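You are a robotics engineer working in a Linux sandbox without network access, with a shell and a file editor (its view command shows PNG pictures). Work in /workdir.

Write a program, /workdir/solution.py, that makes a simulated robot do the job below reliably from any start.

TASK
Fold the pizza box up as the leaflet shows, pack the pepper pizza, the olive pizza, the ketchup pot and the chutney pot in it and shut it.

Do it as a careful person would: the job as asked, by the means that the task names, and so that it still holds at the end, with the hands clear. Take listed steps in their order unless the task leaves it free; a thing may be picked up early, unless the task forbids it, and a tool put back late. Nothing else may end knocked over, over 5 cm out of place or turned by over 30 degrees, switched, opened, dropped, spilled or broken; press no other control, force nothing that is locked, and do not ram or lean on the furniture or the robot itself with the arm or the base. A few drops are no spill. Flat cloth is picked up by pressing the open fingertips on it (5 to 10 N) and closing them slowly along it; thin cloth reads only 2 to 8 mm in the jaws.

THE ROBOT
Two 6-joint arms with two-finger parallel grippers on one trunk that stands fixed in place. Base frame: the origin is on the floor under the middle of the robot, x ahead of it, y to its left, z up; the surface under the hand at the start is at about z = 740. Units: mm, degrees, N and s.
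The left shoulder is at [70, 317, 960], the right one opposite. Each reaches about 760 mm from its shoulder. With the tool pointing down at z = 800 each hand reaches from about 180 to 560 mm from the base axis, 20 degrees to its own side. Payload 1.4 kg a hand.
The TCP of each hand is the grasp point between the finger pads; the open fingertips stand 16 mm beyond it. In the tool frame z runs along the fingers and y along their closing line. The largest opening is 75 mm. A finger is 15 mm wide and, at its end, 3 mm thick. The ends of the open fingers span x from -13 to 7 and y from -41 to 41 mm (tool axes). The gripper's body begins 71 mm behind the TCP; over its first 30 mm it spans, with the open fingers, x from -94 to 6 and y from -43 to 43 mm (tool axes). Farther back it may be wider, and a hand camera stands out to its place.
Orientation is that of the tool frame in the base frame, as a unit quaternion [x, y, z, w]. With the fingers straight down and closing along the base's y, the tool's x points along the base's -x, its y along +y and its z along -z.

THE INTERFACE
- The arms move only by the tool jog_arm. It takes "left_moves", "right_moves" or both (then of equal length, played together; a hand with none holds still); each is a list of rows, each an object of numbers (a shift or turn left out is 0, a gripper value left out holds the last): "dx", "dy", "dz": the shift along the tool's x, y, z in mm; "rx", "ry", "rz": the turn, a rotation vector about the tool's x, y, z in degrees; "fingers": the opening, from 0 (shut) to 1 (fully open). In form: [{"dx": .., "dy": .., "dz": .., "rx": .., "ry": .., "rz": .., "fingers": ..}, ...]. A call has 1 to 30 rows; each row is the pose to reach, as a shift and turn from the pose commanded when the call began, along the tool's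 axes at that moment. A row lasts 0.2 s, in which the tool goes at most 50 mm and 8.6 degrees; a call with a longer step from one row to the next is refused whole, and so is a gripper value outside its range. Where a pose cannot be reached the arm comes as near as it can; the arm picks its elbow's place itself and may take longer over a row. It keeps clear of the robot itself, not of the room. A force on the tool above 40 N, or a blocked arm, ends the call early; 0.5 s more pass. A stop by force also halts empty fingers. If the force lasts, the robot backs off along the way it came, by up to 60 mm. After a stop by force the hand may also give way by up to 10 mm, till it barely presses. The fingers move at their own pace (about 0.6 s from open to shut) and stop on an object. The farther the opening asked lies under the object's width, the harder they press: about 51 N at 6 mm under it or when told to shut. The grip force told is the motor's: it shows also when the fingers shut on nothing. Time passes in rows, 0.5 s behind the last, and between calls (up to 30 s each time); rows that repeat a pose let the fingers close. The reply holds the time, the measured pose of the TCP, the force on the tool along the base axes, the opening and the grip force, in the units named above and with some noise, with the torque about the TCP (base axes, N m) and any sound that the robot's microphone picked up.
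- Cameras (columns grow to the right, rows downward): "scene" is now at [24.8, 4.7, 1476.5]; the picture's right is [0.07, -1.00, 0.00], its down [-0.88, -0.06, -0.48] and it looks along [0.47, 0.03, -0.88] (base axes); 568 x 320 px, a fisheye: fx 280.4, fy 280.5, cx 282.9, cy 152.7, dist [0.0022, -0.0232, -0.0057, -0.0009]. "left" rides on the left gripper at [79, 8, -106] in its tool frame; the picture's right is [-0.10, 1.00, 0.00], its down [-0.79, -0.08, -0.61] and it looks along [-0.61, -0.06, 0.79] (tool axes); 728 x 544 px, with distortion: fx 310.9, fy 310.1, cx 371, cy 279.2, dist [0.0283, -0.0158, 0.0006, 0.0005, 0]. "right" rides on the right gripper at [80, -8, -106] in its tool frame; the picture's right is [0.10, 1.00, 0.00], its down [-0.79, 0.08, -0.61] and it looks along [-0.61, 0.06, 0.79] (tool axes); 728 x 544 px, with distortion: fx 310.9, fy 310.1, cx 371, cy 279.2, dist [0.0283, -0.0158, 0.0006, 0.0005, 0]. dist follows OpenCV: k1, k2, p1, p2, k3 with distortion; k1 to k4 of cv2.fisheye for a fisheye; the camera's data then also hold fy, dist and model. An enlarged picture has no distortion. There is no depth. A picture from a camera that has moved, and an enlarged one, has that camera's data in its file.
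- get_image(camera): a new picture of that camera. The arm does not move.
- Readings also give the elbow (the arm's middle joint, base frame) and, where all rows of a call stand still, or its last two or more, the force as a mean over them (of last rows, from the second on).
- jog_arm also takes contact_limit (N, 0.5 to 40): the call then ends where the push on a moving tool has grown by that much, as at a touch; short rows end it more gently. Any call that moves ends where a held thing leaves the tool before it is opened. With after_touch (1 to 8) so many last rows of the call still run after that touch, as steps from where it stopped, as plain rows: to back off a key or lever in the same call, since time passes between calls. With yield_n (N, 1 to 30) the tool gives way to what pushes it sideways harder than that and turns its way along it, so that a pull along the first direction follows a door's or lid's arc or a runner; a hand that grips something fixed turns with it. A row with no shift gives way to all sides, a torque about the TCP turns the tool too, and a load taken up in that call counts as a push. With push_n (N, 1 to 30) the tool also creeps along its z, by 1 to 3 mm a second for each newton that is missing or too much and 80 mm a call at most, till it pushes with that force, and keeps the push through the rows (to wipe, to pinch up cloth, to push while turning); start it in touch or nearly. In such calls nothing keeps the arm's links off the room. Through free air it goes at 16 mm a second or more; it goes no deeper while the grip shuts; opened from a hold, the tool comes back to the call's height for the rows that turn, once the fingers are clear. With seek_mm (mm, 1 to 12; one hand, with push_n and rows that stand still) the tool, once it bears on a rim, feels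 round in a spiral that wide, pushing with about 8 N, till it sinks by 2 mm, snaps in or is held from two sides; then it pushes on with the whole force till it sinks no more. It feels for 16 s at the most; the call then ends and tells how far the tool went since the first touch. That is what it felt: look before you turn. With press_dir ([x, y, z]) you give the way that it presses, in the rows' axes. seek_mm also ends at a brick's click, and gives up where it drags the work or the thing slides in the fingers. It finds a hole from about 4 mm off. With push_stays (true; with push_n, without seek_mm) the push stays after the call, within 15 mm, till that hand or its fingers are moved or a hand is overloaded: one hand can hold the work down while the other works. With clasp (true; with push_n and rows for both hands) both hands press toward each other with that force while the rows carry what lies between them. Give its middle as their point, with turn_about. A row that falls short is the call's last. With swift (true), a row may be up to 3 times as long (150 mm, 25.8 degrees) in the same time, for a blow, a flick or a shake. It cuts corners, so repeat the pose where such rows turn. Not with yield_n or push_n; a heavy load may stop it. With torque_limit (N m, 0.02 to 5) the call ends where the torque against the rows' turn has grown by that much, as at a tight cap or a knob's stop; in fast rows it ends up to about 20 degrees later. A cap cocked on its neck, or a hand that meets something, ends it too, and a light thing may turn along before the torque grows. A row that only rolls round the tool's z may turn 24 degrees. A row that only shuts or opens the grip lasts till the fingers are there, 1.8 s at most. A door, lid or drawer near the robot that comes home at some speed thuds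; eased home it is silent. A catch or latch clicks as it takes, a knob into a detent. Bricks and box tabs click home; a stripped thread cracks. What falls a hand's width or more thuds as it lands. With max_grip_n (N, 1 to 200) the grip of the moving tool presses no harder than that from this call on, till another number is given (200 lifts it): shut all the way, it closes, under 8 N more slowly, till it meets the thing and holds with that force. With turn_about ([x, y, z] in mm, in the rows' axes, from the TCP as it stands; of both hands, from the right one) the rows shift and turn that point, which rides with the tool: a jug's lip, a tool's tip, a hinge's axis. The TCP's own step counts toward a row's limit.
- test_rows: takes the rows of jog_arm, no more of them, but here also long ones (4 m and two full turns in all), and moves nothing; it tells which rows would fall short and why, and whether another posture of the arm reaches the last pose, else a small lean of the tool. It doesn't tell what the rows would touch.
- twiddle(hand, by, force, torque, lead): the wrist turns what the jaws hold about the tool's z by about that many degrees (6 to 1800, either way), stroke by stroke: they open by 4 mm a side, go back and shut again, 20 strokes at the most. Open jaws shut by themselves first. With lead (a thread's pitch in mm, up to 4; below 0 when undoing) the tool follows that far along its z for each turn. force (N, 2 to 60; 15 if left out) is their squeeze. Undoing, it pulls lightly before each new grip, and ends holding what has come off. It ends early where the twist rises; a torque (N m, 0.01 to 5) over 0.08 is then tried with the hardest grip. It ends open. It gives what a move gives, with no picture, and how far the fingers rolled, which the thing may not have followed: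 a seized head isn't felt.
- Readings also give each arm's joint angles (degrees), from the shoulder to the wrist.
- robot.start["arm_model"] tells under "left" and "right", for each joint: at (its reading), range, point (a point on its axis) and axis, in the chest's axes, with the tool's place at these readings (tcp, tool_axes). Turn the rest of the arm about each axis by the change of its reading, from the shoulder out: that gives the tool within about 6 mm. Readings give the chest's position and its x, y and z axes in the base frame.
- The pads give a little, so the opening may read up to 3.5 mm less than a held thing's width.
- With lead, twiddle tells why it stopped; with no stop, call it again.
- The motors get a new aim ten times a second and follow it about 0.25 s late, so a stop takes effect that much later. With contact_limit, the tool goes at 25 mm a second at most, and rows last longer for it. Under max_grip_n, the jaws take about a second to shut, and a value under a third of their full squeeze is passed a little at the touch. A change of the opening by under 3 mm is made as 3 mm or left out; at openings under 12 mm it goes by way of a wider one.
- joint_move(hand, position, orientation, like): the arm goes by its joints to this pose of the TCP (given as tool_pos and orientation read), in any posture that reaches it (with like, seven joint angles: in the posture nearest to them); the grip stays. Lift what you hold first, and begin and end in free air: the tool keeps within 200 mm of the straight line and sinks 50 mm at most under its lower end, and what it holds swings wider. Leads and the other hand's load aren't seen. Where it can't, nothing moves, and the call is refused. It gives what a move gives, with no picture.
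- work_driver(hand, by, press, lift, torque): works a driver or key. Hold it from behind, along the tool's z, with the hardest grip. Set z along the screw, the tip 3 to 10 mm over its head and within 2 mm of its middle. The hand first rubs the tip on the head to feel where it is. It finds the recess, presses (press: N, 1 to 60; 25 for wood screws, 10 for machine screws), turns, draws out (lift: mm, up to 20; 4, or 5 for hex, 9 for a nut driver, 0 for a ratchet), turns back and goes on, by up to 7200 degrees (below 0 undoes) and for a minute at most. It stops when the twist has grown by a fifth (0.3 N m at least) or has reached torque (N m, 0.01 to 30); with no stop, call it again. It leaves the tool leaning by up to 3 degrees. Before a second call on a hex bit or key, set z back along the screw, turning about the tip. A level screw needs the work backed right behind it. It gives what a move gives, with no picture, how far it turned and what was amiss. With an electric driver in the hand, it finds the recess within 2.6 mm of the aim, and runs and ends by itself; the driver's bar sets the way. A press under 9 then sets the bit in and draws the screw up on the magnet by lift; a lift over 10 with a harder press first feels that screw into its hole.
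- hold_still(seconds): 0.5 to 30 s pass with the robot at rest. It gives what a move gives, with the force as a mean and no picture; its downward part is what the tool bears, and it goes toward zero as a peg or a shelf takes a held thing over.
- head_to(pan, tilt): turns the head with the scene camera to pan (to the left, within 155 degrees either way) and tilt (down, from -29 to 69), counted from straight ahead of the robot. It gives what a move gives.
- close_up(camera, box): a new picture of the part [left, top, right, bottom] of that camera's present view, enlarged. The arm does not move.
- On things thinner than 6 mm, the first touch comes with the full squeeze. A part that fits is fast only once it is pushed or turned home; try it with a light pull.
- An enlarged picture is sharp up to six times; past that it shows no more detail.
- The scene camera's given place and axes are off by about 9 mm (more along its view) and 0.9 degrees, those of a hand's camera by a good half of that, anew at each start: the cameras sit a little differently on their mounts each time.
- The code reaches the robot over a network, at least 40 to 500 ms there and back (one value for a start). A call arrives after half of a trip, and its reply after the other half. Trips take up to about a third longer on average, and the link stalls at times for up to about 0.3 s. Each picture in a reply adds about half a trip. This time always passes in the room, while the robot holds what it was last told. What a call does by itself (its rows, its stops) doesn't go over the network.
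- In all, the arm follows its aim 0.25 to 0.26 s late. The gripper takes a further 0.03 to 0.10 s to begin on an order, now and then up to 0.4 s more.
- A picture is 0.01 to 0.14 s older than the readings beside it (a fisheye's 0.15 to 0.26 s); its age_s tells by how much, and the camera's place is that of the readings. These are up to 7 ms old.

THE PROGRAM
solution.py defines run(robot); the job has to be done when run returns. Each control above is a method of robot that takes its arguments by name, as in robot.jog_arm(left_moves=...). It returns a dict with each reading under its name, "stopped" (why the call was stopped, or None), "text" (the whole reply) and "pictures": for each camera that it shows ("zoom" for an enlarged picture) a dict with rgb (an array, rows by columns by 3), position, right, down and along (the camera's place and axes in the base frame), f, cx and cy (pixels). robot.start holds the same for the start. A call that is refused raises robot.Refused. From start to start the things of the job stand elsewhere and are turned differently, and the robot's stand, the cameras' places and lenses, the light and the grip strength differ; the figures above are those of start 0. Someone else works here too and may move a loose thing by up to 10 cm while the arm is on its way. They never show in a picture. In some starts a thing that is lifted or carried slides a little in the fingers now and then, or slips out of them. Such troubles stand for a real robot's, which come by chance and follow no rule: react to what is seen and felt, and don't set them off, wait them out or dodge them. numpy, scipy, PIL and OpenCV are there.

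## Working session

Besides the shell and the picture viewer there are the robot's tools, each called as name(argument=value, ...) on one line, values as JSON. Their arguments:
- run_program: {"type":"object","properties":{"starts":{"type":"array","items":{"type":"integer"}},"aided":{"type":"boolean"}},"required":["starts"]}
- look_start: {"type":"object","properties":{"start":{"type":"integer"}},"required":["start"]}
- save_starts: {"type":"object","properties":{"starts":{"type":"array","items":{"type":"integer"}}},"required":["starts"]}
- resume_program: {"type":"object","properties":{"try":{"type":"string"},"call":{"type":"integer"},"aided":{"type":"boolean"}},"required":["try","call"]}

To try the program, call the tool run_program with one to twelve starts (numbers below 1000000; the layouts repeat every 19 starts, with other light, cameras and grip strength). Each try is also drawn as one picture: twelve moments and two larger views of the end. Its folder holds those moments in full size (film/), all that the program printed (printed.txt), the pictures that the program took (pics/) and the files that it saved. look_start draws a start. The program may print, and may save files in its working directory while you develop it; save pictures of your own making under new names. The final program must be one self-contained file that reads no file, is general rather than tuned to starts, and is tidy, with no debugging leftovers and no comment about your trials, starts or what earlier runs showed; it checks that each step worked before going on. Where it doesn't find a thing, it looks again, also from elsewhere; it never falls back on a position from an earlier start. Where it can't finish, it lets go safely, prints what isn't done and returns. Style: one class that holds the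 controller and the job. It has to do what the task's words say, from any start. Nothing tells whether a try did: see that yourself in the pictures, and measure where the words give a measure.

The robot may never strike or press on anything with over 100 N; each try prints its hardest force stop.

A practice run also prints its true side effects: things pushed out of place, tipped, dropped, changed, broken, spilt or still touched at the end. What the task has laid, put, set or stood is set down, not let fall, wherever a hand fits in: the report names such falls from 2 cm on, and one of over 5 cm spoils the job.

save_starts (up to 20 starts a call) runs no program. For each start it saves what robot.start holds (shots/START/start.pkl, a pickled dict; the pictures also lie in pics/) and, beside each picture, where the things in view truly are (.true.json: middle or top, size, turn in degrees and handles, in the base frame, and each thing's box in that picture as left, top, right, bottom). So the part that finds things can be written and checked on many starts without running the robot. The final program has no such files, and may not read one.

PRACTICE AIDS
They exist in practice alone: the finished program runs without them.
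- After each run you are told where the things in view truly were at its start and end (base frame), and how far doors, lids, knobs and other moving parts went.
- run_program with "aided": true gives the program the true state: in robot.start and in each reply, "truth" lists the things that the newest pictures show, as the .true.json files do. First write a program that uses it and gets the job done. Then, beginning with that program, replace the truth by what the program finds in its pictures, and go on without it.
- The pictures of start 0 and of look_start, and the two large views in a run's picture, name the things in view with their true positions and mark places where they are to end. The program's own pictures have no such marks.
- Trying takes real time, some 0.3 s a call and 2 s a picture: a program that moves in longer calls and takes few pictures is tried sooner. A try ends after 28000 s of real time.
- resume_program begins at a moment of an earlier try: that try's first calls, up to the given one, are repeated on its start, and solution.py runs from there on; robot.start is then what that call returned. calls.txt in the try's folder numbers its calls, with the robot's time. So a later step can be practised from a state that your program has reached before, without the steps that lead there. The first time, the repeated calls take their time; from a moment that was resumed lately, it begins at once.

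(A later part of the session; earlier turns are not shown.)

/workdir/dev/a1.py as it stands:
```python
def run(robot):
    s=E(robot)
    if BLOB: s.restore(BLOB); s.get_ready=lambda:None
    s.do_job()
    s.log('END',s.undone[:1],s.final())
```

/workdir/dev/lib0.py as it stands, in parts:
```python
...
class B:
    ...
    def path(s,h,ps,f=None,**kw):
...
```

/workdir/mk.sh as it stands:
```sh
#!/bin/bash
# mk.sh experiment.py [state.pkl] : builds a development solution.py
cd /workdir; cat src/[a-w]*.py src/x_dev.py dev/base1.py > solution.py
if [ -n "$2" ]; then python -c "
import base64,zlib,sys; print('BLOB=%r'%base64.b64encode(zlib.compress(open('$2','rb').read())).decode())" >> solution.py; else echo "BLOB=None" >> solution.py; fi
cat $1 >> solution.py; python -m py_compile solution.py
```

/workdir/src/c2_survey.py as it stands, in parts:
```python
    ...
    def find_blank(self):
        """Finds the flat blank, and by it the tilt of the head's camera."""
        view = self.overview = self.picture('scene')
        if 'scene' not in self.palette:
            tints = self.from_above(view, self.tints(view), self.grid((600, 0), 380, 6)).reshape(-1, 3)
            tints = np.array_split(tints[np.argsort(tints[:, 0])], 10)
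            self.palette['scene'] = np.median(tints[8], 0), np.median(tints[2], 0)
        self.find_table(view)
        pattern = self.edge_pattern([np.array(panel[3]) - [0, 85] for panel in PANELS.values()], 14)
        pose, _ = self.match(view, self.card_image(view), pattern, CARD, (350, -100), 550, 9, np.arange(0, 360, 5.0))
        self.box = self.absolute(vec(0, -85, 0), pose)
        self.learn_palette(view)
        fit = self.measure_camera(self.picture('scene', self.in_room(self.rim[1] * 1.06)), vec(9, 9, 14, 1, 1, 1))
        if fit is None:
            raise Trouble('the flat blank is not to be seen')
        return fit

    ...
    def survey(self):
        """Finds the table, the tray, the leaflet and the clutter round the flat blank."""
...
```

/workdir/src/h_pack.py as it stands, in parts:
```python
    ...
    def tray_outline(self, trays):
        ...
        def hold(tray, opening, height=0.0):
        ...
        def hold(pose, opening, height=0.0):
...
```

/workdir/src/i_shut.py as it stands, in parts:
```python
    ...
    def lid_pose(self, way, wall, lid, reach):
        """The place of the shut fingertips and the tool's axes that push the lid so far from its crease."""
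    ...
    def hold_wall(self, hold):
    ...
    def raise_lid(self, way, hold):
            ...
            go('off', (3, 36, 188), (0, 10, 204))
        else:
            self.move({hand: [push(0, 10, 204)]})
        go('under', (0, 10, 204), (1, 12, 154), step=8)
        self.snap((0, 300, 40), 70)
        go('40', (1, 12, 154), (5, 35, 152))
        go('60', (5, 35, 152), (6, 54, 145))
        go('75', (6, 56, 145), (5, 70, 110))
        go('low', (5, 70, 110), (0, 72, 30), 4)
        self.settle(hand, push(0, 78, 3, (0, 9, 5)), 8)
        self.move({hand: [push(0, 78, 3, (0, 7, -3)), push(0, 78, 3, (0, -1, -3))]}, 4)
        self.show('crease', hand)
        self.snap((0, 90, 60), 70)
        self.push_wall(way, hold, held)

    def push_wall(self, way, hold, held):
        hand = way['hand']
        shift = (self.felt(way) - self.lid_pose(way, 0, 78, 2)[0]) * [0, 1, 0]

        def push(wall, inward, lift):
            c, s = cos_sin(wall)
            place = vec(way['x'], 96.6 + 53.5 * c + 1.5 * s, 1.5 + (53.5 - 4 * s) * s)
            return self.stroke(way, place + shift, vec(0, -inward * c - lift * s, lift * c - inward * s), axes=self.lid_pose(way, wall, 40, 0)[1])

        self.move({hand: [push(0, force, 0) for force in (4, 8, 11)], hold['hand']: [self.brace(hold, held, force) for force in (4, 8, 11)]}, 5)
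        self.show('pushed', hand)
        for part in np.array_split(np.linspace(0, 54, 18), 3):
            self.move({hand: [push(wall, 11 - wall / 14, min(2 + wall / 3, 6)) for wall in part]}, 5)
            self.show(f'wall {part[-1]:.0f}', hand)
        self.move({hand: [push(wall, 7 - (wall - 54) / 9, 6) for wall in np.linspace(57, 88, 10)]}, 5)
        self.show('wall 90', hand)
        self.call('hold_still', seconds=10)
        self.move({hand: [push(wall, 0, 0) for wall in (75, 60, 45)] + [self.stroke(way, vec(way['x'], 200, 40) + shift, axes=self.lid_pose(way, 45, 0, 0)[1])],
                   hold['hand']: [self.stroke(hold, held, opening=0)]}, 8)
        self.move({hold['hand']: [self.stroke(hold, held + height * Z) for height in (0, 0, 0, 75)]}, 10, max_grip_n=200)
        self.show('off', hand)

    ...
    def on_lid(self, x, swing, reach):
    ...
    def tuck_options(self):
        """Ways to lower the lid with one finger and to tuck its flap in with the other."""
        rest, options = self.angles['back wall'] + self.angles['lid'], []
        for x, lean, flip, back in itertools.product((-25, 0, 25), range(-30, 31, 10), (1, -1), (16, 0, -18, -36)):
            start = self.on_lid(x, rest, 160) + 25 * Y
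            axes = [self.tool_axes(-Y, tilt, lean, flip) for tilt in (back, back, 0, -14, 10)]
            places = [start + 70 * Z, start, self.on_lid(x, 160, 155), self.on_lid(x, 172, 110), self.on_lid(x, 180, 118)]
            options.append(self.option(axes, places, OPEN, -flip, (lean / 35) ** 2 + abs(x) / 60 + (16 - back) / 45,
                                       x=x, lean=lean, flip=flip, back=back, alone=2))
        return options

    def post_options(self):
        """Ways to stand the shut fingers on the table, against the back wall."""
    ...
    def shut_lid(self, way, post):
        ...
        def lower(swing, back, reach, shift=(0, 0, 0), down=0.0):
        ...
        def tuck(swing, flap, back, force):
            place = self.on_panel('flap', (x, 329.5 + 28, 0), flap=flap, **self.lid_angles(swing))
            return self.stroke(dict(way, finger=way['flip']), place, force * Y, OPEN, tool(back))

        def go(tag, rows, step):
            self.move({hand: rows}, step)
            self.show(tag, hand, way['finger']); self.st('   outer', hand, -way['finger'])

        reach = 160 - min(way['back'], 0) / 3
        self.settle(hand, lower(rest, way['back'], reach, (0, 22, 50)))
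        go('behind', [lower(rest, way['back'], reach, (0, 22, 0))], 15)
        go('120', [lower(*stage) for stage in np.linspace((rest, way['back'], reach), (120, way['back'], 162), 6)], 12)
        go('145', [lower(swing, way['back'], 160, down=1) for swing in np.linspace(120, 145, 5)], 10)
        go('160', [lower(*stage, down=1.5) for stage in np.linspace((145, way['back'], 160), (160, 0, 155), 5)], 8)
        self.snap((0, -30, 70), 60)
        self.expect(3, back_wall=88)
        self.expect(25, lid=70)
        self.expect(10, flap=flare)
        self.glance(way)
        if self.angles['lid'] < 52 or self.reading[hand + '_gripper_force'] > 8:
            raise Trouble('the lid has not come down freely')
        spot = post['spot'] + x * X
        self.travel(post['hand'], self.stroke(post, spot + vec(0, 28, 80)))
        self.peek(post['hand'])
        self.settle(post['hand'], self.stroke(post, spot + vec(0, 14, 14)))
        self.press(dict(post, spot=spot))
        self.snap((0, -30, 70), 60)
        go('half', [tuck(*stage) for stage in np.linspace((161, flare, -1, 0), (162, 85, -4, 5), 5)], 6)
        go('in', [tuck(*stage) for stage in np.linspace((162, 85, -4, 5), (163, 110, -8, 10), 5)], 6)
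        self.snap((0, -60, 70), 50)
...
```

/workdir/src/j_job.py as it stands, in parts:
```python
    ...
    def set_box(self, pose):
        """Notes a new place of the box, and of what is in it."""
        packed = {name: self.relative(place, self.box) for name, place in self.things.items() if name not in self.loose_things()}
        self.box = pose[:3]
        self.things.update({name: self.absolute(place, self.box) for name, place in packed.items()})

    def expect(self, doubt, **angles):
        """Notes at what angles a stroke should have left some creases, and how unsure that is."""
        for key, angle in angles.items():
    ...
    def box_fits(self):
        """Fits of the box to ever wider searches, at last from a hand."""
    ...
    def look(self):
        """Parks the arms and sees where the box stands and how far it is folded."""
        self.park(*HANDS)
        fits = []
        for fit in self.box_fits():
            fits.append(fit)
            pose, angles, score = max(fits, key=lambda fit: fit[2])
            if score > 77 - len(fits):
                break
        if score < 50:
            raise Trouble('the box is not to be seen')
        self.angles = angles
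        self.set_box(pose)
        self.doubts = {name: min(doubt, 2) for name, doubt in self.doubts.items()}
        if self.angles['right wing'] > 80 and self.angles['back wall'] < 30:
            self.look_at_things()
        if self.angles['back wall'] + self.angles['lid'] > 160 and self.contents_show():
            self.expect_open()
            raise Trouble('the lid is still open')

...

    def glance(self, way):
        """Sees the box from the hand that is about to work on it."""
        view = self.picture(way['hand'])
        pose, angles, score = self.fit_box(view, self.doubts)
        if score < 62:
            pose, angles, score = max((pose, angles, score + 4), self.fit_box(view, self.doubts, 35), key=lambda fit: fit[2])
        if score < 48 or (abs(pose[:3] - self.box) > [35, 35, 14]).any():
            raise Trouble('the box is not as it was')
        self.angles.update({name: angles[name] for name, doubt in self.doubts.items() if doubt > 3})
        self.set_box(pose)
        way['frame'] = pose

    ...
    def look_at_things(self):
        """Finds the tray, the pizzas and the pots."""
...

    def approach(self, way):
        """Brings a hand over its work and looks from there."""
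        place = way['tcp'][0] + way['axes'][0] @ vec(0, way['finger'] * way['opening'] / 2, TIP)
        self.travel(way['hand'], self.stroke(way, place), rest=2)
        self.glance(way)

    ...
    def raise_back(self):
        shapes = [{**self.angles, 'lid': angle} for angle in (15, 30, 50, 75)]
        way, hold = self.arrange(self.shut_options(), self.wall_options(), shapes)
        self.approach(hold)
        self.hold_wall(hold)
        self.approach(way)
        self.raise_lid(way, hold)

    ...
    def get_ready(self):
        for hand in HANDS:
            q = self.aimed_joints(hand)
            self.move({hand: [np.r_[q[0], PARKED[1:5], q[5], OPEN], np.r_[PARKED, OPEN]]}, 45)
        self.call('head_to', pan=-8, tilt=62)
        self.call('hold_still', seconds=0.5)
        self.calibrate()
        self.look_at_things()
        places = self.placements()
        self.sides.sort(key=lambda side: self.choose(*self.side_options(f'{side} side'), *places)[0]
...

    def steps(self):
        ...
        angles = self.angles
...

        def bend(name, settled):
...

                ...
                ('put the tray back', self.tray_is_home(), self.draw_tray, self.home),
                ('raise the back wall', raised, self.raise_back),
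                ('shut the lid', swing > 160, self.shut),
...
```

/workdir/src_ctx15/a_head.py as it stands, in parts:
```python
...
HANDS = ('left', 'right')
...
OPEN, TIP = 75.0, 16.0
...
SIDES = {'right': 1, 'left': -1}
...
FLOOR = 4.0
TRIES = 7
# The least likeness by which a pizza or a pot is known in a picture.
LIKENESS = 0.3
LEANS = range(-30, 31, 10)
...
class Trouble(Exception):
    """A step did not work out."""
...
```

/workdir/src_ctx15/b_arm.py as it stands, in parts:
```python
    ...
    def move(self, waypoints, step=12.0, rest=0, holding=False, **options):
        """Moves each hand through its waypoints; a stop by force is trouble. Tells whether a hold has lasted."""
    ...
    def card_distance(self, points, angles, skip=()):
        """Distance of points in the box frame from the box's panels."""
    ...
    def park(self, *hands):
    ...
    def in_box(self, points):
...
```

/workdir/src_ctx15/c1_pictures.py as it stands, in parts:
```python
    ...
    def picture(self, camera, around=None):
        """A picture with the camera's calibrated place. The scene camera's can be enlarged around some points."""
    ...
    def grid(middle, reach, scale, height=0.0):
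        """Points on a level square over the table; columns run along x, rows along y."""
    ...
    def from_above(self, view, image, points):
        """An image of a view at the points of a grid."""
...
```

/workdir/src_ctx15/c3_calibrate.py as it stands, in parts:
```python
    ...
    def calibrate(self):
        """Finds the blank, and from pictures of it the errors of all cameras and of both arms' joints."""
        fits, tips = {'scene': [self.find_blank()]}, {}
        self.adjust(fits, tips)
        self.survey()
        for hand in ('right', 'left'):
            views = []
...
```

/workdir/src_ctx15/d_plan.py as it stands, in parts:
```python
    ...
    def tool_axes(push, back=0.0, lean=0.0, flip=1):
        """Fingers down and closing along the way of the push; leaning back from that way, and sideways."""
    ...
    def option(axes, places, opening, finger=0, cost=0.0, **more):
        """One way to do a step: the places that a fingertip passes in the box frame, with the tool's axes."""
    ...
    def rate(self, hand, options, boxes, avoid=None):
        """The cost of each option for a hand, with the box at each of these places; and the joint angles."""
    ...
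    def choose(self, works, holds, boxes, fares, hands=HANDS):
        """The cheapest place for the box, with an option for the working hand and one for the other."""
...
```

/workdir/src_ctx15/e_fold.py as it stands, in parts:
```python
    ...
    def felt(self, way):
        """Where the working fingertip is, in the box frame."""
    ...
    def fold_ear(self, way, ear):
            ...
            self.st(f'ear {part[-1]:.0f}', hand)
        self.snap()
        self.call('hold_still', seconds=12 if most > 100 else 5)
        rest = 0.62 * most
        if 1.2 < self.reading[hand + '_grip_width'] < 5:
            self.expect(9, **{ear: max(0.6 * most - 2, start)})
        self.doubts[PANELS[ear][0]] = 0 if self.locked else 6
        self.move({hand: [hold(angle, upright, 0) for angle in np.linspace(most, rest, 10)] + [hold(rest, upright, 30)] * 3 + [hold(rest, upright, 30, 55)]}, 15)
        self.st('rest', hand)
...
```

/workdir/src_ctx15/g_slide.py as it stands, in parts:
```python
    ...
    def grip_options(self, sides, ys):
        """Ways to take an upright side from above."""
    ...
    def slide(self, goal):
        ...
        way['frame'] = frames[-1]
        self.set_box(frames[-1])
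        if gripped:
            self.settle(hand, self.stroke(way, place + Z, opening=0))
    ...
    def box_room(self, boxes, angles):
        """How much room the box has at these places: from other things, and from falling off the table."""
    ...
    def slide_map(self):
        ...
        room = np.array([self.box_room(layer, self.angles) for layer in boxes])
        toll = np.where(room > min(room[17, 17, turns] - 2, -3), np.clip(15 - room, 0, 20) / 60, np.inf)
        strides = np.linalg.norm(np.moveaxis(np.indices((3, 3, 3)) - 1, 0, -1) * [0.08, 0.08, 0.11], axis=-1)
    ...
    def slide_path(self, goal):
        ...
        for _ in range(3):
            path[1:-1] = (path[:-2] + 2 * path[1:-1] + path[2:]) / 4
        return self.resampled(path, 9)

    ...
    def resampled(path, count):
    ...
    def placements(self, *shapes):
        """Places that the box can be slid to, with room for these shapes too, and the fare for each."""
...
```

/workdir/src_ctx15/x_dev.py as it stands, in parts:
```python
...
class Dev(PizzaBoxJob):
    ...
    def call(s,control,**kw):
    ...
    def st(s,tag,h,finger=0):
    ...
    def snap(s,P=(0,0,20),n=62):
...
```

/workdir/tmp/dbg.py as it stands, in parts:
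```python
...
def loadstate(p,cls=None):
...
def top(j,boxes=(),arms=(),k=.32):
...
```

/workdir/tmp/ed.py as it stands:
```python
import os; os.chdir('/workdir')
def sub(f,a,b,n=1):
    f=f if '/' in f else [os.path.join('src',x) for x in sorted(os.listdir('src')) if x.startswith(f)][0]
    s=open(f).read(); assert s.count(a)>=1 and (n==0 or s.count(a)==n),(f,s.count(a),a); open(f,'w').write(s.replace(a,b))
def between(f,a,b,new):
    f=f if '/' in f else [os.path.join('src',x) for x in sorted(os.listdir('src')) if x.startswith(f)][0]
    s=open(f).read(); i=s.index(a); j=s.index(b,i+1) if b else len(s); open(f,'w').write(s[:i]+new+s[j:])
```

```bash
cd /workdir && cp -r src src_ctx16a && cat > tmp/p17a.py <<'E'
from ed import *
# 1 lid jam
sub('j_',"""    def glance(self, way):
        \"\"\"Sees the box from the hand that is about to work on it.\"\"\"""","""    def glance(self, way, most=35):
        \"\"\"Sees the box from the hand that is about to work on it. Believes a shift only up to so much.\"\"\"""")
sub('j_',"""        self.set_box(pose)
        way['frame'] = pose
""","""        way['frame'] = np.clip(pose, np.r_[self.box, 0] - most, np.r_[self.box, 0] + most)
        self.set_box(way['frame'])
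""")
sub('j_',"def approach(self, way):","def approach(self, way, most=35):")
sub('j_',"""rest=2)
        self.glance(way)

    def let_go""","""rest=2)
        self.glance(way, most)

    def let_go""")
sub('j_',"""        self.hold_wall(hold)
        self.approach(way)""","""        self.hold_wall(hold)
        self.approach(way, 4)""")
sub('i_',"(0, 72, 30), 4)","(0, 58, 34), 4)")
sub('i_',"shift = (self.felt(way) - self.lid_pose(way, 0, 78, 2)[0]) * [0, 1, 0]","shift = np.maximum((self.felt(way) - self.lid_pose(way, 0, 78, 2)[0]) * [0, 1, 1], [0, -20, 0])")
# 2 ears
sub('e_',"""        self.snap()
        self.call('hold_still', seconds=12 if most > 100 else 5)
        rest = 0.62 * most
        if 1.2 < self.reading[hand + '_grip_width'] < 5:
            self.expect(9, **{ear: max(0.6 * most - 2, start)})
""","""        held, reached = 1.2 < self.reading[hand + '_grip_width'] < 5, most
        if 100 < most < 145:
            self.move({hand: [hold(most, upright, 13)] * 3 + [hold(angle, upright, 13, askew=most - angle)
                                                             for angle in np.linspace(most, 147 - 3.5 * way['flip'], 5)]}, 8)
            reached = 145
            self.st('ear pushed', hand)
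        self.snap()
        self.call('hold_still', seconds=12 if most > 100 else 5)
        rest = 0.62 * reached
        if held:
            self.expect(9, **{ear: max(0.6 * reached - 2, start)})
""")
sub('e_',"[hold(angle, upright, 0) for angle in np.linspace(most, rest, 10)]","[hold(angle, upright, 13 * (reached > most)) for angle in np.linspace(most, rest, 10)]")
# 3 calibration
sub('j_',"""        self.call('head_to', pan=-8, tilt=62)
        self.call('hold_still', seconds=0.5)
        self.calibrate()
        self.look_at_things()
""","""        for pan, tilt in HEAD_POSES:
            self.call('head_to', pan=pan, tilt=tilt)
            self.call('hold_still', seconds=0.5)
            try:
                self.calibrate()
                self.look_at_things()
                break
            except Trouble as trouble:
                print(f'find the blank: {trouble}')
                self.park(*HANDS)
        else:
            raise Trouble('the things of the job are not all to be seen')
""")
sub('a_',"TRIES = 7\n","TRIES = 7\nHEAD_POSES = (-8, 62), (-14, 60), (-30, 58), (12, 58), (-8, 62)\n")
sub('c3',"""        fits, tips = {'scene': [self.find_blank()]}, {}
""","""        self.palette, self.things, self.obstacles = {}, {}, {}
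        self.offsets, self.mounts = ({camera: np.zeros(6) for camera in self.mounts} for _ in range(2))
        fits, tips = {'scene': [self.find_blank()]}, {}
""")
sub('c3',"""        self.survey()
        return fits, tips""","""        self.overview = self.picture('scene')
        self.survey()
        pose, _, score = next(self.box_fits())
        if score < 72 or (abs(pose[:3] - self.box) > [6, 6, 1.5]).any():
            raise Trouble('the blank has been moved')
        return fits, tips""")
sub('c2',"""        if 'scene' not in self.palette:
            tints = self.from_above(view, self.tints(view), self.grid((600, 0), 380, 6)).reshape(-1, 3)
            tints = np.array_split(tints[np.argsort(tints[:, 0])], 10)
            self.palette['scene'] = np.median(tints[8], 0), np.median(tints[2], 0)
""","""        tints = self.from_above(view, self.tints(view), self.grid((600, 0), 380, 6)).reshape(-1, 3)
        tints = np.array_split(tints[np.argsort(tints[:, 0])], 10)
        self.palette['scene'] = np.median(tints[8], 0), np.median(tints[2], 0)
""")
# 4 the tray
sub('g_',"np.clip(15 - room, 0, 20) / 60, np.inf)","np.clip(16 - room, 0, 20) ** 2 / 400, np.inf)")
sub('g_',"""            path[1:-1] = (path[:-2] + 2 * path[1:-1] + path[2:]) / 4
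        return self.resampled(path, 9)""","""            smooth = (path[:-2] + 2 * path[1:-1] + path[2:]) / 4
            roomy = self.box_room(smooth, self.angles) > np.minimum(self.box_room(path[1:-1], self.angles), 12) - 1
            path[1:-1][roomy] = smooth[roomy]
        return self.resampled(path, 9)""")
sub('g_',"""        self.set_box(frames[-1])
""","""        for frame in frames:
            self.set_box(frame)
""")
sub('j_',"""        \"\"\"Notes a new place of the box, and of what is in it.\"\"\"""","""        \"\"\"Notes a new place of the box and of what is in it, and where the tray belongs if the box may touch it.\"\"\"""")
sub('j_',"""for name, place in packed.items()})
""","""for name, place in packed.items()})
        if self.home is None and self.card_distance(self.in_box(self.tray_outline(self.things['tray'])), self.angles).min() < 25:
            self.home = self.things['tray']
""")
sub('j_',"if self.angles['right wing'] > 80 and self.angles['back wall'] < 30:","if (self.angles['right wing'] > 80 or self.home is not None) and self.angles['back wall'] < 30:")
E
cd tmp && python p17a.py && cd .. && ./mk.sh dev/a1.py && cat tmp/fake.py | head -40; grep -n "def picture" -A22 src/c1_pictures.py
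```

```text
"""kinematic stand-in for the robot: catches code errors and planning failures. Layouts with survey pictures only."""
import sys,pickle,json,numpy as np,importlib.util,os,glob
from util import load
from scipy.spatial.transform import Rotation as Rot
sp=importlib.util.spec_from_file_location('sol','/workdir/solution.py'); sol=importlib.util.module_from_spec(sp); sp.loader.exec_module(sol)
class Fake:
    Refused=Exception
    def __init__(s,st):
        s.d=[d for d in sorted(glob.glob('/workdir/runs/07[12]_start*')) if int(d.split('start')[1])%19==st][0]
        s.start=pickle.load(open(f'/workdir/shots/{st}/start.pkl','rb')); s.start['truth']=json.load(open(f'/workdir/shots/{st}/pics/000_scene.true.json'))['things']
        s.r={k:v for k,v in s.start.items() if k not in('pictures','truth')}; s.r['stopped']=None
        s.p={h:(np.array(s.r[h+'_tool_pos']),Rot.from_quat(s.r[h+'_orientation']).as_matrix()) for h in('left','right')}
    def jog_arm(s,left_moves=None,right_moves=None,**kw):
        s.g=kw.get('max_grip_n',getattr(s,'g',0)); s.r=dict(s.r); s.r['heard']='click' if kw.get('max_grip_n')==5 else ''
        for h,m in(('left',left_moves),('right',right_moves)):
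            if not m: continue
            assert len(m)<=30; p0,R0=s.p[h]; lp,lR=p0,R0
            for r in m:
                p=p0+R0@[r['dx'],r['dy'],r['dz']]; R=R0@Rot.from_rotvec([r['rx'],r['ry'],r['rz']],degrees=True).as_matrix()
                assert np.linalg.norm(p-lp)<50 and np.degrees(Rot.from_matrix(lR.T@R).magnitude())<8.6; lp,lR=p,R
            s.p[h]=p,R; s.r[h+'_tool_pos']=p.tolist(); s.r[h+'_orientation']=Rot.from_matrix(R).as_quat().tolist(); s.r[h+'_gripper_force']=10*(m[-1]['fingers']<.99); s.r[h+'_grip_width']=m[-1]['fingers']*75 or (48 if s.g in(3,6) else 2.5); n=len(m)
        s.r['time_s']+=.7+.2*n; return s.r
    def get_image(s,camera): return {'pictures':dict(s.start['pictures'],scene=load(sorted(glob.glob(s.d+'/pics/*_scene.png'))[1]))}
    def close_up(s,**k): return {'pictures':{'zoom':load(s.d+'/pics/014_zoom.png' if '064' in s.d else sorted(glob.glob(s.d+'/pics/*_zoom.png'))[0])}}
    def joint_move(s,hand,position,orientation,**k): s.p[hand]=np.array(position),Rot.from_quat(orientation).as_matrix(); return s.r
    def head_to(s,**k): return s.r
    def hold_still(s,**k): return s.r
def cal(s):
    f=s.find_blank(); s.box=s.tbox(); s.box[2]%=360; o,a=s.box_frame(); s.mounts['scene']=np.r_[o+a@f[1]-f[0]['given'][0],sol.turn_vector(a@f[2]@f[0]['given'][1].T)]; s.survey(); s.zero=(s.box,s.box)
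    for n in sol.PLACES: s.things[n]=s.mapped(n)
if __name__=='__main__':
    sol.E.calibrate=cal; sol.E.save=lambda s,t,f=sol.E.save:f(s,t.split('_',1)[-1]); sol.E.st=lambda *a:0
    for st in sys.argv[1:]:
        os.makedirs(f'/workdir/tmp/fk/{st}',exist_ok=True); os.chdir(f'/workdir/tmp/fk/{st}'); os.system('rm -f *.pkl')
        f=Fake(int(st))
        if sol.BLOB:
            import zlib,base64; d=pickle.loads(zlib.decompress(base64.b64decode(sol.BLOB))); f.r=dict(d['reading']); f.p=dict(d['aim'])
        print('==',st,flush=True); so=sys.stdout; sys.stdout=open("out.txt","w"); sol.run(f); sys.stdout=so; os.system("grep -c '] slide' log.txt | tr '\\n' ' '; grep '] plan' log.txt | sed -E 's/.*plan [a-z ]+ ([0-9.inf]+) ([lr]).*/\\1\\2/' | tr '\\n' ' '; grep -o 'cpu [0-9]*$' log.txt | tail -1; tail -1 log.txt | cut -c1-60")
4:    def picture(self, camera, around=None):
5-        """A picture with the camera's calibrated place. The scene camera's can be enlarged around some points."""
6-        if around is None:
7-            raw = self.call('get_image', camera=camera)['pictures'][camera]
8-        else:
9-            pixels = self.project(self.placed(self.overview), around)[0]
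10-            size = self.overview['rgb'].shape[1::-1]
11-            corners = np.clip([pixels.min(0) - 4, pixels.max(0) + 4], [[0, 0], [24, 24]], [np.subtract(size, 24), size])
12-            raw = self.call('close_up', camera=camera, box=corners.astype(int).ravel().tolist())['pictures']['zoom']
13-        return self.view_of(camera, raw)
14-
15-    def view_of(self, camera, raw):
16-        view = {'camera': camera, 'rgb': raw['rgb'], 'f': vec(raw['f'], raw.get('fy', raw['f'])), 'c': vec(raw['cx'], raw['cy']),
17-                'given': (vec(*raw['position']), vec(raw['right'], raw['down'], raw['along']).T)}
18-        if camera in HANDS:
19-            lens = vec([raw['f'], 0, raw['cx']], [0, raw['fy'], raw['cy']], [0, 0, 1])
20-            position, axes = self.read_pose(camera)
21-            view.update(rgb=cv2.undistort(raw['rgb'], lens, np.array(raw['dist'])), q=self.solve(camera, position, axes),
22-                        given=((view['given'][0] - position) @ axes, axes.T @ view['given'][1]))
23-        elif 'dist' in raw:
24-            view['fisheye'] = np.r_[raw['dist'][::-1], 1]
25-        return self.placed(view)
26-
```

```bash
cd /workdir && (timeout 500 python tmp/fake.py 2 > tmp/f2.txt 2>&1 & timeout 500 python tmp/fake.py 10 > tmp/f10.txt 2>&1; wait); tail -n 5 tmp/f2.txt tmp/f10.txt | cut -c1-300; cat tmp/fk/2/out.txt tmp/fk/10/out.txt | head
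```

```text
==> tmp/f2.txt <==
== 2
7 0.09r 0.43l 0.8r 0.53l 0.0r 1.76l 1.76l 1.63l 2.8l 1.96l 3.37l 0.52l 0.47l 1.82r 1.77r 0.0r 0.27r 0.88r 1.61l 0.08l 0.54l 0.35l 0.88r cpu 126
[913 1505s] END ['shut the lid']  box[ 480. -288.  166.]

==> tmp/f10.txt <==
== 10
8 0.0r 1.31r 1.31r 1.31r 0.09r 1.49l 0.75l 0.26l 4.0l 4.14r 0.86l 1.74l 1.15r 4.13r 4.58r 0.0r 0.0r 0.75r 0.99r 1.7l 1.49l 0.68l 0.28r 2.36l cpu 133
[956 1592s] END ['shut the lid']  box[ 283. -199.  177.]
shut the lid: no hand can get at it
shut the lid: no hand can get at it
shut the lid: no hand can get at it
shut the lid: no hand can get at it
shut the lid: no hand can get at it
shut the lid: no hand can get at it
shut the lid: no hand can get at it
Not done: shut the lid; press the lid home
turn in the right back ear: no hand can get at it
'E' object has no attribute 'recs'
```

```bash
cd /workdir && grep -E '\] (plan|place|slide|LOOKED|TROUBLE)' tmp/fk/2/log.txt | tail -32 | head -16 | cut -c1-260;  grep -E '\] (plan|place|slide|LOOKED|TROUBLE)' tmp/fk/10/log.txt | grep 'right back ear' | cut -c1-200
```

```text
[803 1290s] slide pack the pepper pizza 0.0 8 r{'spot': [101.6, 0.0, 30.9], 'side': 'right'} box [ 400. -208.  196.] cpu 93
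[814 1306s] plan pack the pepper pizza 1.61 l{'spot': [1.8, 0.0, 10.9], 'lean': -30} box [380.  -68.  203.5] cpu 93
[827 1336s] LOOKED pack the pepper pizza  box[ 480. -288.  166.] SEEN FW90 WT84 IW96 F57 RS90 RFE90 RBE85 RW96 LS90 LFE90 LBE85 LW96
[827 1336s] plan pack the olive pizza 0.08 l{'spot': [-2.0, 0.0, 11.0], 'lean': 0} box [380.  -68.  203.5] cpu 93
[839 1365s] LOOKED pack the olive pizza  box[ 480. -288.  166.] SEEN FW90 WT84 IW96 F57 RS90 RFE90 RBE85 RW96 LS90 LFE90 LBE85 LW96
[839 1365s] plan pack the ketchup pot 0.54 l{'spot': [-1.7, -1.0, 17.0], 'lean': 0} box [380.  -68.  203.5] cpu 93
[852 1396s] LOOKED pack the ketchup pot  box[ 480. -288.  166.] SEEN FW90 WT84 IW96 F57 RS90 RFE90 RBE85 RW96 LS90 LFE90 LBE85 LW96
[852 1396s] plan pack the chutney pot 0.35 l{'spot': [-2.0, -3.5, 17.5], 'lean': 10} box [380.  -68.  203.5] cpu 94
[865 1426s] LOOKED pack the chutney pot  box[ 480. -288.  166.] SEEN FW90 WT84 IW96 F57 RS90 RFE90 RBE85 RW96 LS90 LFE90 LBE85 LW96
[865 1426s] plan raise the back wall 0.88 r{'x': 0, 'lean': -36, 'flip': 1, 'back': 44} l{'spot': [0.0, -93.2, 20.0], 'lean': 0, 'flip': -1} box [380.  -68.  203.5] cpu 94
[906 1505s] LOOKED raise the back wall  box[ 480. -288.  166.] SEEN FW90 WT84 IW96 BW31 L28 F57 RS90 RFE90 RBE85 RW96 LS90 LFE90 LBE85 LW96
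[906 1505s] place shut the lid inf inf [380.  -68.  203.5] box [380.  -68.  203.5] cpu 99
[906 1505s] TROUBLE Trouble('no hand can get at it')
[907 1505s] LOOKED shut the lid  box[ 480. -288.  166.] SEEN FW90 WT84 IW96 BW31 L28 F57 RS90 RFE90 RBE85 RW96 LS90 LFE90 LBE85 LW96
[907 1505s] place shut the lid inf inf [380.  -68.  203.5] box [380.  -68.  203.5] cpu 103
[907 1505s] TROUBLE Trouble('no hand can get at it')
[452 784s] place turn in the right back ear inf 6.61 [ 423.  -279.   169.5] box [ 383. -219.  147.] cpu 83
[452 784s] slide turn in the right back ear 0.0 8 r{'spot': [101.6, -55.0, 30.9], 'side': 'right'} box [ 383. -219.  147.] cpu 84
[463 803s] place turn in the right back ear 4.13 4.13 [ 423.  -279.   169.5] box [ 423.  -279.   169.5] cpu 92
[463 803s] plan turn in the right back ear 4.13 r{'flip': -1, 'lean': 12, 'most': 80, 'askew': 24} l{'spot': [55.0, 0.0, 3.0]} box [ 423.  -279.   169.5] cpu 92
[489 849s] LOOKED turn in the right back ear  box[ 283. -199.  177.] SEEN FW90 WT84 IW96 RS90 RFE90 RBE46 LS90 LFE90 LBE85
[489 849s] place turn in the right back ear inf inf [ 423.  -279.   169.5] box [ 423.  -279.   169.5] cpu 99
[490 849s] LOOKED turn in the right back ear  box[ 283. -199.  177.] SEEN FW90 WT84 IW96 RS90 RFE90 RBE46 LS90 LFE90 LBE85
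[490 849s] place turn in the right back ear inf 6.67 [ 443.  -139.   154.5] box [ 423.  -279.   169.5] cpu 104
[490 849s] slide turn in the right back ear 0.0 8 r{'spot': [101.6, -55.0, 30.9], 'side': 'right'} box [ 423.  -279.   169.5] cpu 106
[501 870s] place turn in the right back ear 4.58 4.58 [ 443.  -139.   154.5] box [ 443.  -139.   154.5] cpu 114
[501 870s] plan turn in the right back ear 4.58 r{'flip': -1, 'lean': -24, 'most': 145, 'askew': 24} l{'spot': [0.0, 0.0, 3.0]} box [ 443.  -139.   154.5] cpu 114
[526 914s] LOOKED turn in the right back ear  box[ 283. -199.  177.] SEEN FW90 WT84 IW96 RS90 RFE90 RBE85 LS90 LFE90 LBE85
```

```bash
cd /workdir && ls tmp/fk/2/*.pkl | tail -3; cat > tmp/q1.py <<'E'
import sys,time; sys.path.insert(0,'/workdir/tmp')
from dbg import *
j=loadstate('tmp/fk/2/state_raise_the_back_wall.pkl')
for bw,l in((31,28),(36,32),(40,33),(45,37),(50,44)):
    j.angles.update({'back wall':bw,'lid':l})
    B,F=j.placements(j.angles); W,H=j.tuck_options(),j.post_options()
    print(bw,l,len(B),len(j.grip_options(SIDES,(-55,0,55))),[np.isfinite(j.rate(h,W,B)[0].min(1)).sum() for h in HANDS],[np.isfinite(j.rate(h,H,B)[0].min(1)).sum() for h in HANDS],j.choose(W,H,B,F)[:2],j.choose(W,H,j.box[None],np.zeros(1))[0])
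cv2.imwrite('tmp/t.png',top(j,k=.45))
E
python tmp/q1.py
```

```text
tmp/fk/2/state_turn_in_the_left_front_ear.pkl
tmp/fk/2/state_turn_in_the_right_back_ear.pkl
tmp/fk/2/state_turn_in_the_right_front_ear.pkl
31 28 746 42 [np.int64(0), np.int64(702)] [np.int64(0), np.int64(522)] (inf, array([380. , -68. , 203.5])) inf
36 32 768 36 [np.int64(0), np.int64(740)] [np.int64(0), np.int64(547)] (inf, array([380. , -68. , 203.5])) inf
40 33 743 34 [np.int64(1), np.int64(720)] [np.int64(0), np.int64(536)] (np.float64(4.995012908301312), array([ 380. , -108. ,  173.5])) inf
45 37 799 24 [np.int64(12), np.int64(786)] [np.int64(0), np.int64(551)] (np.float64(1.3054528467958089), array([380. , -68. , 203.5])) 1.3054528467958089
50 44 742 14 [np.int64(27), np.int64(741)] [np.int64(0), np.int64(510)] (np.float64(1.2391304962816405), array([380. , -68. , 203.5])) 1.2391304962816405
```

View /workdir/tmp/t.png

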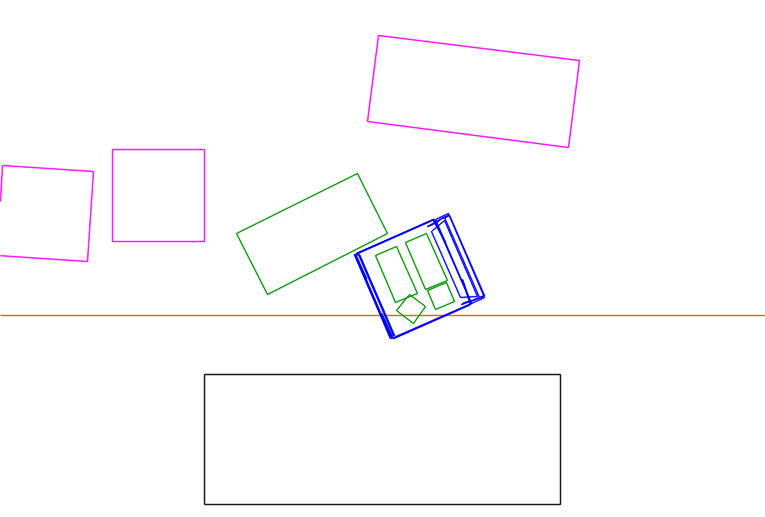

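```bash
cd /workdir && cat > tmp/q1.py <<'E'
import sys,time; sys.path.insert(0,'/workdir/tmp')
from dbg import *
j=loadstate('tmp/fk/2/state_raise_the_back_wall.pkl')
def opts(self,xs,leans,backs,up=70,off=25,r0=160):
    rest, options = self.angles['back wall'] + self.angles['lid'], []
    for x, lean, flip, back in itertools.product(xs, leans, (1, -1), backs):
        start = self.on_lid(x, rest, r0 - min(back,0)/3) + off * Y
        axes = [self.tool_axes(-Y, tilt, lean, flip) for tilt in (back, back, 0, -14, 10)]
        places = [start + up * Z, start, self.on_lid(x, 160, 155), self.on_lid(x, 172, 110), self.on_lid(x, 180, 118)]
        options.append(self.option(axes, places, OPEN, -flip, (lean / 35) ** 2 + abs(x) / 60 + (16 - back) / 45, x=x, lean=lean, flip=flip, back=back, alone=2))
    return options
for bw,l in((36,30),(40,32),(43,33)):
    j.angles.update({'back wall':bw,'lid':l})
    B,F=j.placements(j.angles); H=j.post_options()
    for k in (dict(),dict(up=45),dict(backs=(16,0,-18,-36,-52)),dict(up=45,off=15),dict(leans=range(-40,41,10))):
        W=opts(j,**{**dict(xs=(-25,0,25),leans=range(-30,31,10),backs=(16,0,-18,-36)),**k})
        c=j.choose(W,H,B,F)
        print(bw,l,k,np.isfinite(j.rate('left',W,B)[0].min(1)).sum(),round(c[0],2),c[1],c[2] and {a:c[2][a] for a in('x','lean','flip','back')})
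E
python tmp/q1.py; grep -h '] plan shut' runs/08[012]_*/log.txt | sed -E 's/ box.*//' | cut -d' ' -f7- | cut -c1-130; grep -h '] LOOKED raise' runs/08[012]_*/log.txt | grep -oE ' (BW|L)[0-9]+' | tr -d '\n'
```

```text
36 30 {} 0 inf [380.  -68.  203.5] None
36 30 {'up': 45} 2 4.52 [ 400. -108.  166.] {'x': 25, 'lean': -30, 'flip': 1, 'back': -36}
36 30 {'backs': (16, 0, -18, -36, -52)} 15 1.59 [380.  -68.  203.5] {'x': 0, 'lean': 10, 'flip': -1, 'back': -52}
36 30 {'up': 45, 'off': 15} 2 4.52 [ 400. -108.  166.] {'x': 25, 'lean': -30, 'flip': 1, 'back': -36}
36 30 {'leans': range(-40, 41, 10)} 5 4.69 [ 400. -108.  166.] {'x': 0, 'lean': -40, 'flip': 1, 'back': -36}
40 32 {} 1 6.1 [ 380.  -108.   173.5] {'x': 25, 'lean': -30, 'flip': 1, 'back': -36}
40 32 {'up': 45} 2 5.0 [ 380.  -108.   173.5] {'x': 25, 'lean': -30, 'flip': 1, 'back': -36}
40 32 {'backs': (16, 0, -18, -36, -52)} 20 1.59 [380.  -68.  203.5] {'x': 0, 'lean': 10, 'flip': -1, 'back': -52}
40 32 {'up': 45, 'off': 15} 2 4.35 [ 380.  -108.   173.5] {'x': 0, 'lean': -30, 'flip': 1, 'back': -36}
40 32 {'leans': range(-40, 41, 10)} 4 4.88 [ 380.  -108.   173.5] {'x': 0, 'lean': -40, 'flip': 1, 'back': -36}
43 33 {} 2 4.52 [ 400. -108.  166.] {'x': 25, 'lean': -30, 'flip': 1, 'back': -36}
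43 33 {'up': 45} 6 4.1 [ 400. -108.  166.] {'x': 0, 'lean': -30, 'flip': 1, 'back': -36}
43 33 {'backs': (16, 0, -18, -36, -52)} 35 1.59 [380.  -68.  203.5] {'x': 0, 'lean': 10, 'flip': -1, 'back': -52}
43 33 {'up': 45, 'off': 15} 11 1.57 [380.  -68.  203.5] {'x': 0, 'lean': 10, 'flip': -1, 'back': -36}
43 33 {'leans': range(-40, 41, 10)} 7 4.39 [ 400. -128.  166.] {'x': 0, 'lean': -40, 'flip': 1, 'back': -36}
1.48 l{'x': 0, 'lean': -20, 'flip': 1, 'back': -36} r{'spot': [0.0, 107.0, 0.0], 'lean': 0, 'flip': 1}
1.08 l{'x': 0, 'lean': -20, 'flip': 1, 'back': -18} r{'spot': [0.0, 107.0, 0.0], 'lean': 0, 'flip': 1}
6.17 l{'x': 25, 'lean': 30, 'flip': -1, 'back': -36} r{'spot': [0.0, 107.0, 0.0], 'lean': 0, 'flip': 1}
1.03 l{'x': 0, 'lean': -10, 'flip': 1, 'back': -18} r{'spot': [0.0, 107.0, 0.0], 'lean': 0, 'flip': 1}
1.33 l{'x': 0, 'lean': -10, 'flip': 1, 'back': -36} r{'spot': [0.0, 107.0, 0.0], 'lean': 0, 'flip': 1}
1.89 l{'x': 0, 'lean': -30, 'flip': 1, 'back': -36} r{'spot': [0.0, 107.0, 0.0], 'lean': 0, 'flip': 1}
2.41 l{'x': 25, 'lean': -30, 'flip': 1, 'back': -36} r{'spot': [0.0, 107.0, 0.0], 'lean': 0, 'flip': 1}
1.24 l{'x': 0, 'lean': 10, 'flip': -1, 'back': -36} r{'spot': [0.0, 107.0, 0.0], 'lean': 0, 'flip': 1}
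1.15 l{'x': 0, 'lean': -20, 'flip': 1, 'back': -18} r{'spot': [0.0, 107.0, 0.0], 'lean': 0, 'flip': 1}
1.37 l{'x': 0, 'lean': -10, 'flip': 1, 'back': -36} r{'spot': [0.0, 107.0, 0.0], 'lean': 0, 'flip': 1}
1.08 l{'x': 0, 'lean': -20, 'flip': 1, 'back': -18} r{'spot': [0.0, 107.0, 0.0], 'lean': 0, 'flip': 1}
0.99 l{'x': 0, 'lean': -10, 'flip': 1, 'back': -18} r{'spot': [0.0, 107.0, 0.0], 'lean': 10, 'flip': 1}
 BW43 L36 BW44 L40 BW45 L33 BW42 L42 BW45 L37 BW44 L37 BW46 L33 BW48 L46 BW43 L40 BW44 L37 BW25 L37 BW43 L40 BW47 L33
```

```bash
cd /workdir && cat > tmp/p17b.py <<'E'
from ed import *
sub('i_',"(16, 0, -18, -36)):\n            start = self.on_lid(x, rest, 160) + 25 * Y","(16, 0, -18, -36, -46)):\n            start = self.on_lid(x, rest, 160 - min(back, 0) / 3) + 22 * Y")
sub('i_',"places = [start + 70 * Z, start,","places = [start + 55 * Z, start,")
sub('i_',"+ (16 - back) / 45,\n","+ (16 - back) / 45 + (back < -40),\n")
sub('i_',"""        reach = 160 - min(way['back'], 0) / 3
""","""        reach, leaning = 160 - min(way['back'], 0) / 3, max(way['back'], -36)
""")
sub('i_',"(0, 22, 50)))","(0, 22, 45)))")
sub('i_',"""np.linspace((rest, way['back'], reach), (120, way['back'], 162), 6)]""","""np.linspace((rest, leaning, reach), (120, leaning, 162), 6)]""")
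sub('i_',"lower(swing, way['back'], 160, down=1)","lower(swing, leaning, 160, down=1)")
sub('i_',"np.linspace((145, way['back'], 160)","np.linspace((145, leaning, 160)")
sub('j_',"('raise the back wall', raised, self.raise_back)","('raise the back wall', angles['back wall'] > max(38 - 3 * max(self.tries['raise the back wall'] - 1, 0), 30), self.raise_back)")
E
cd tmp && python p17b.py && cd .. && ./mk.sh dev/a1.py
```

```text
(no output)
```

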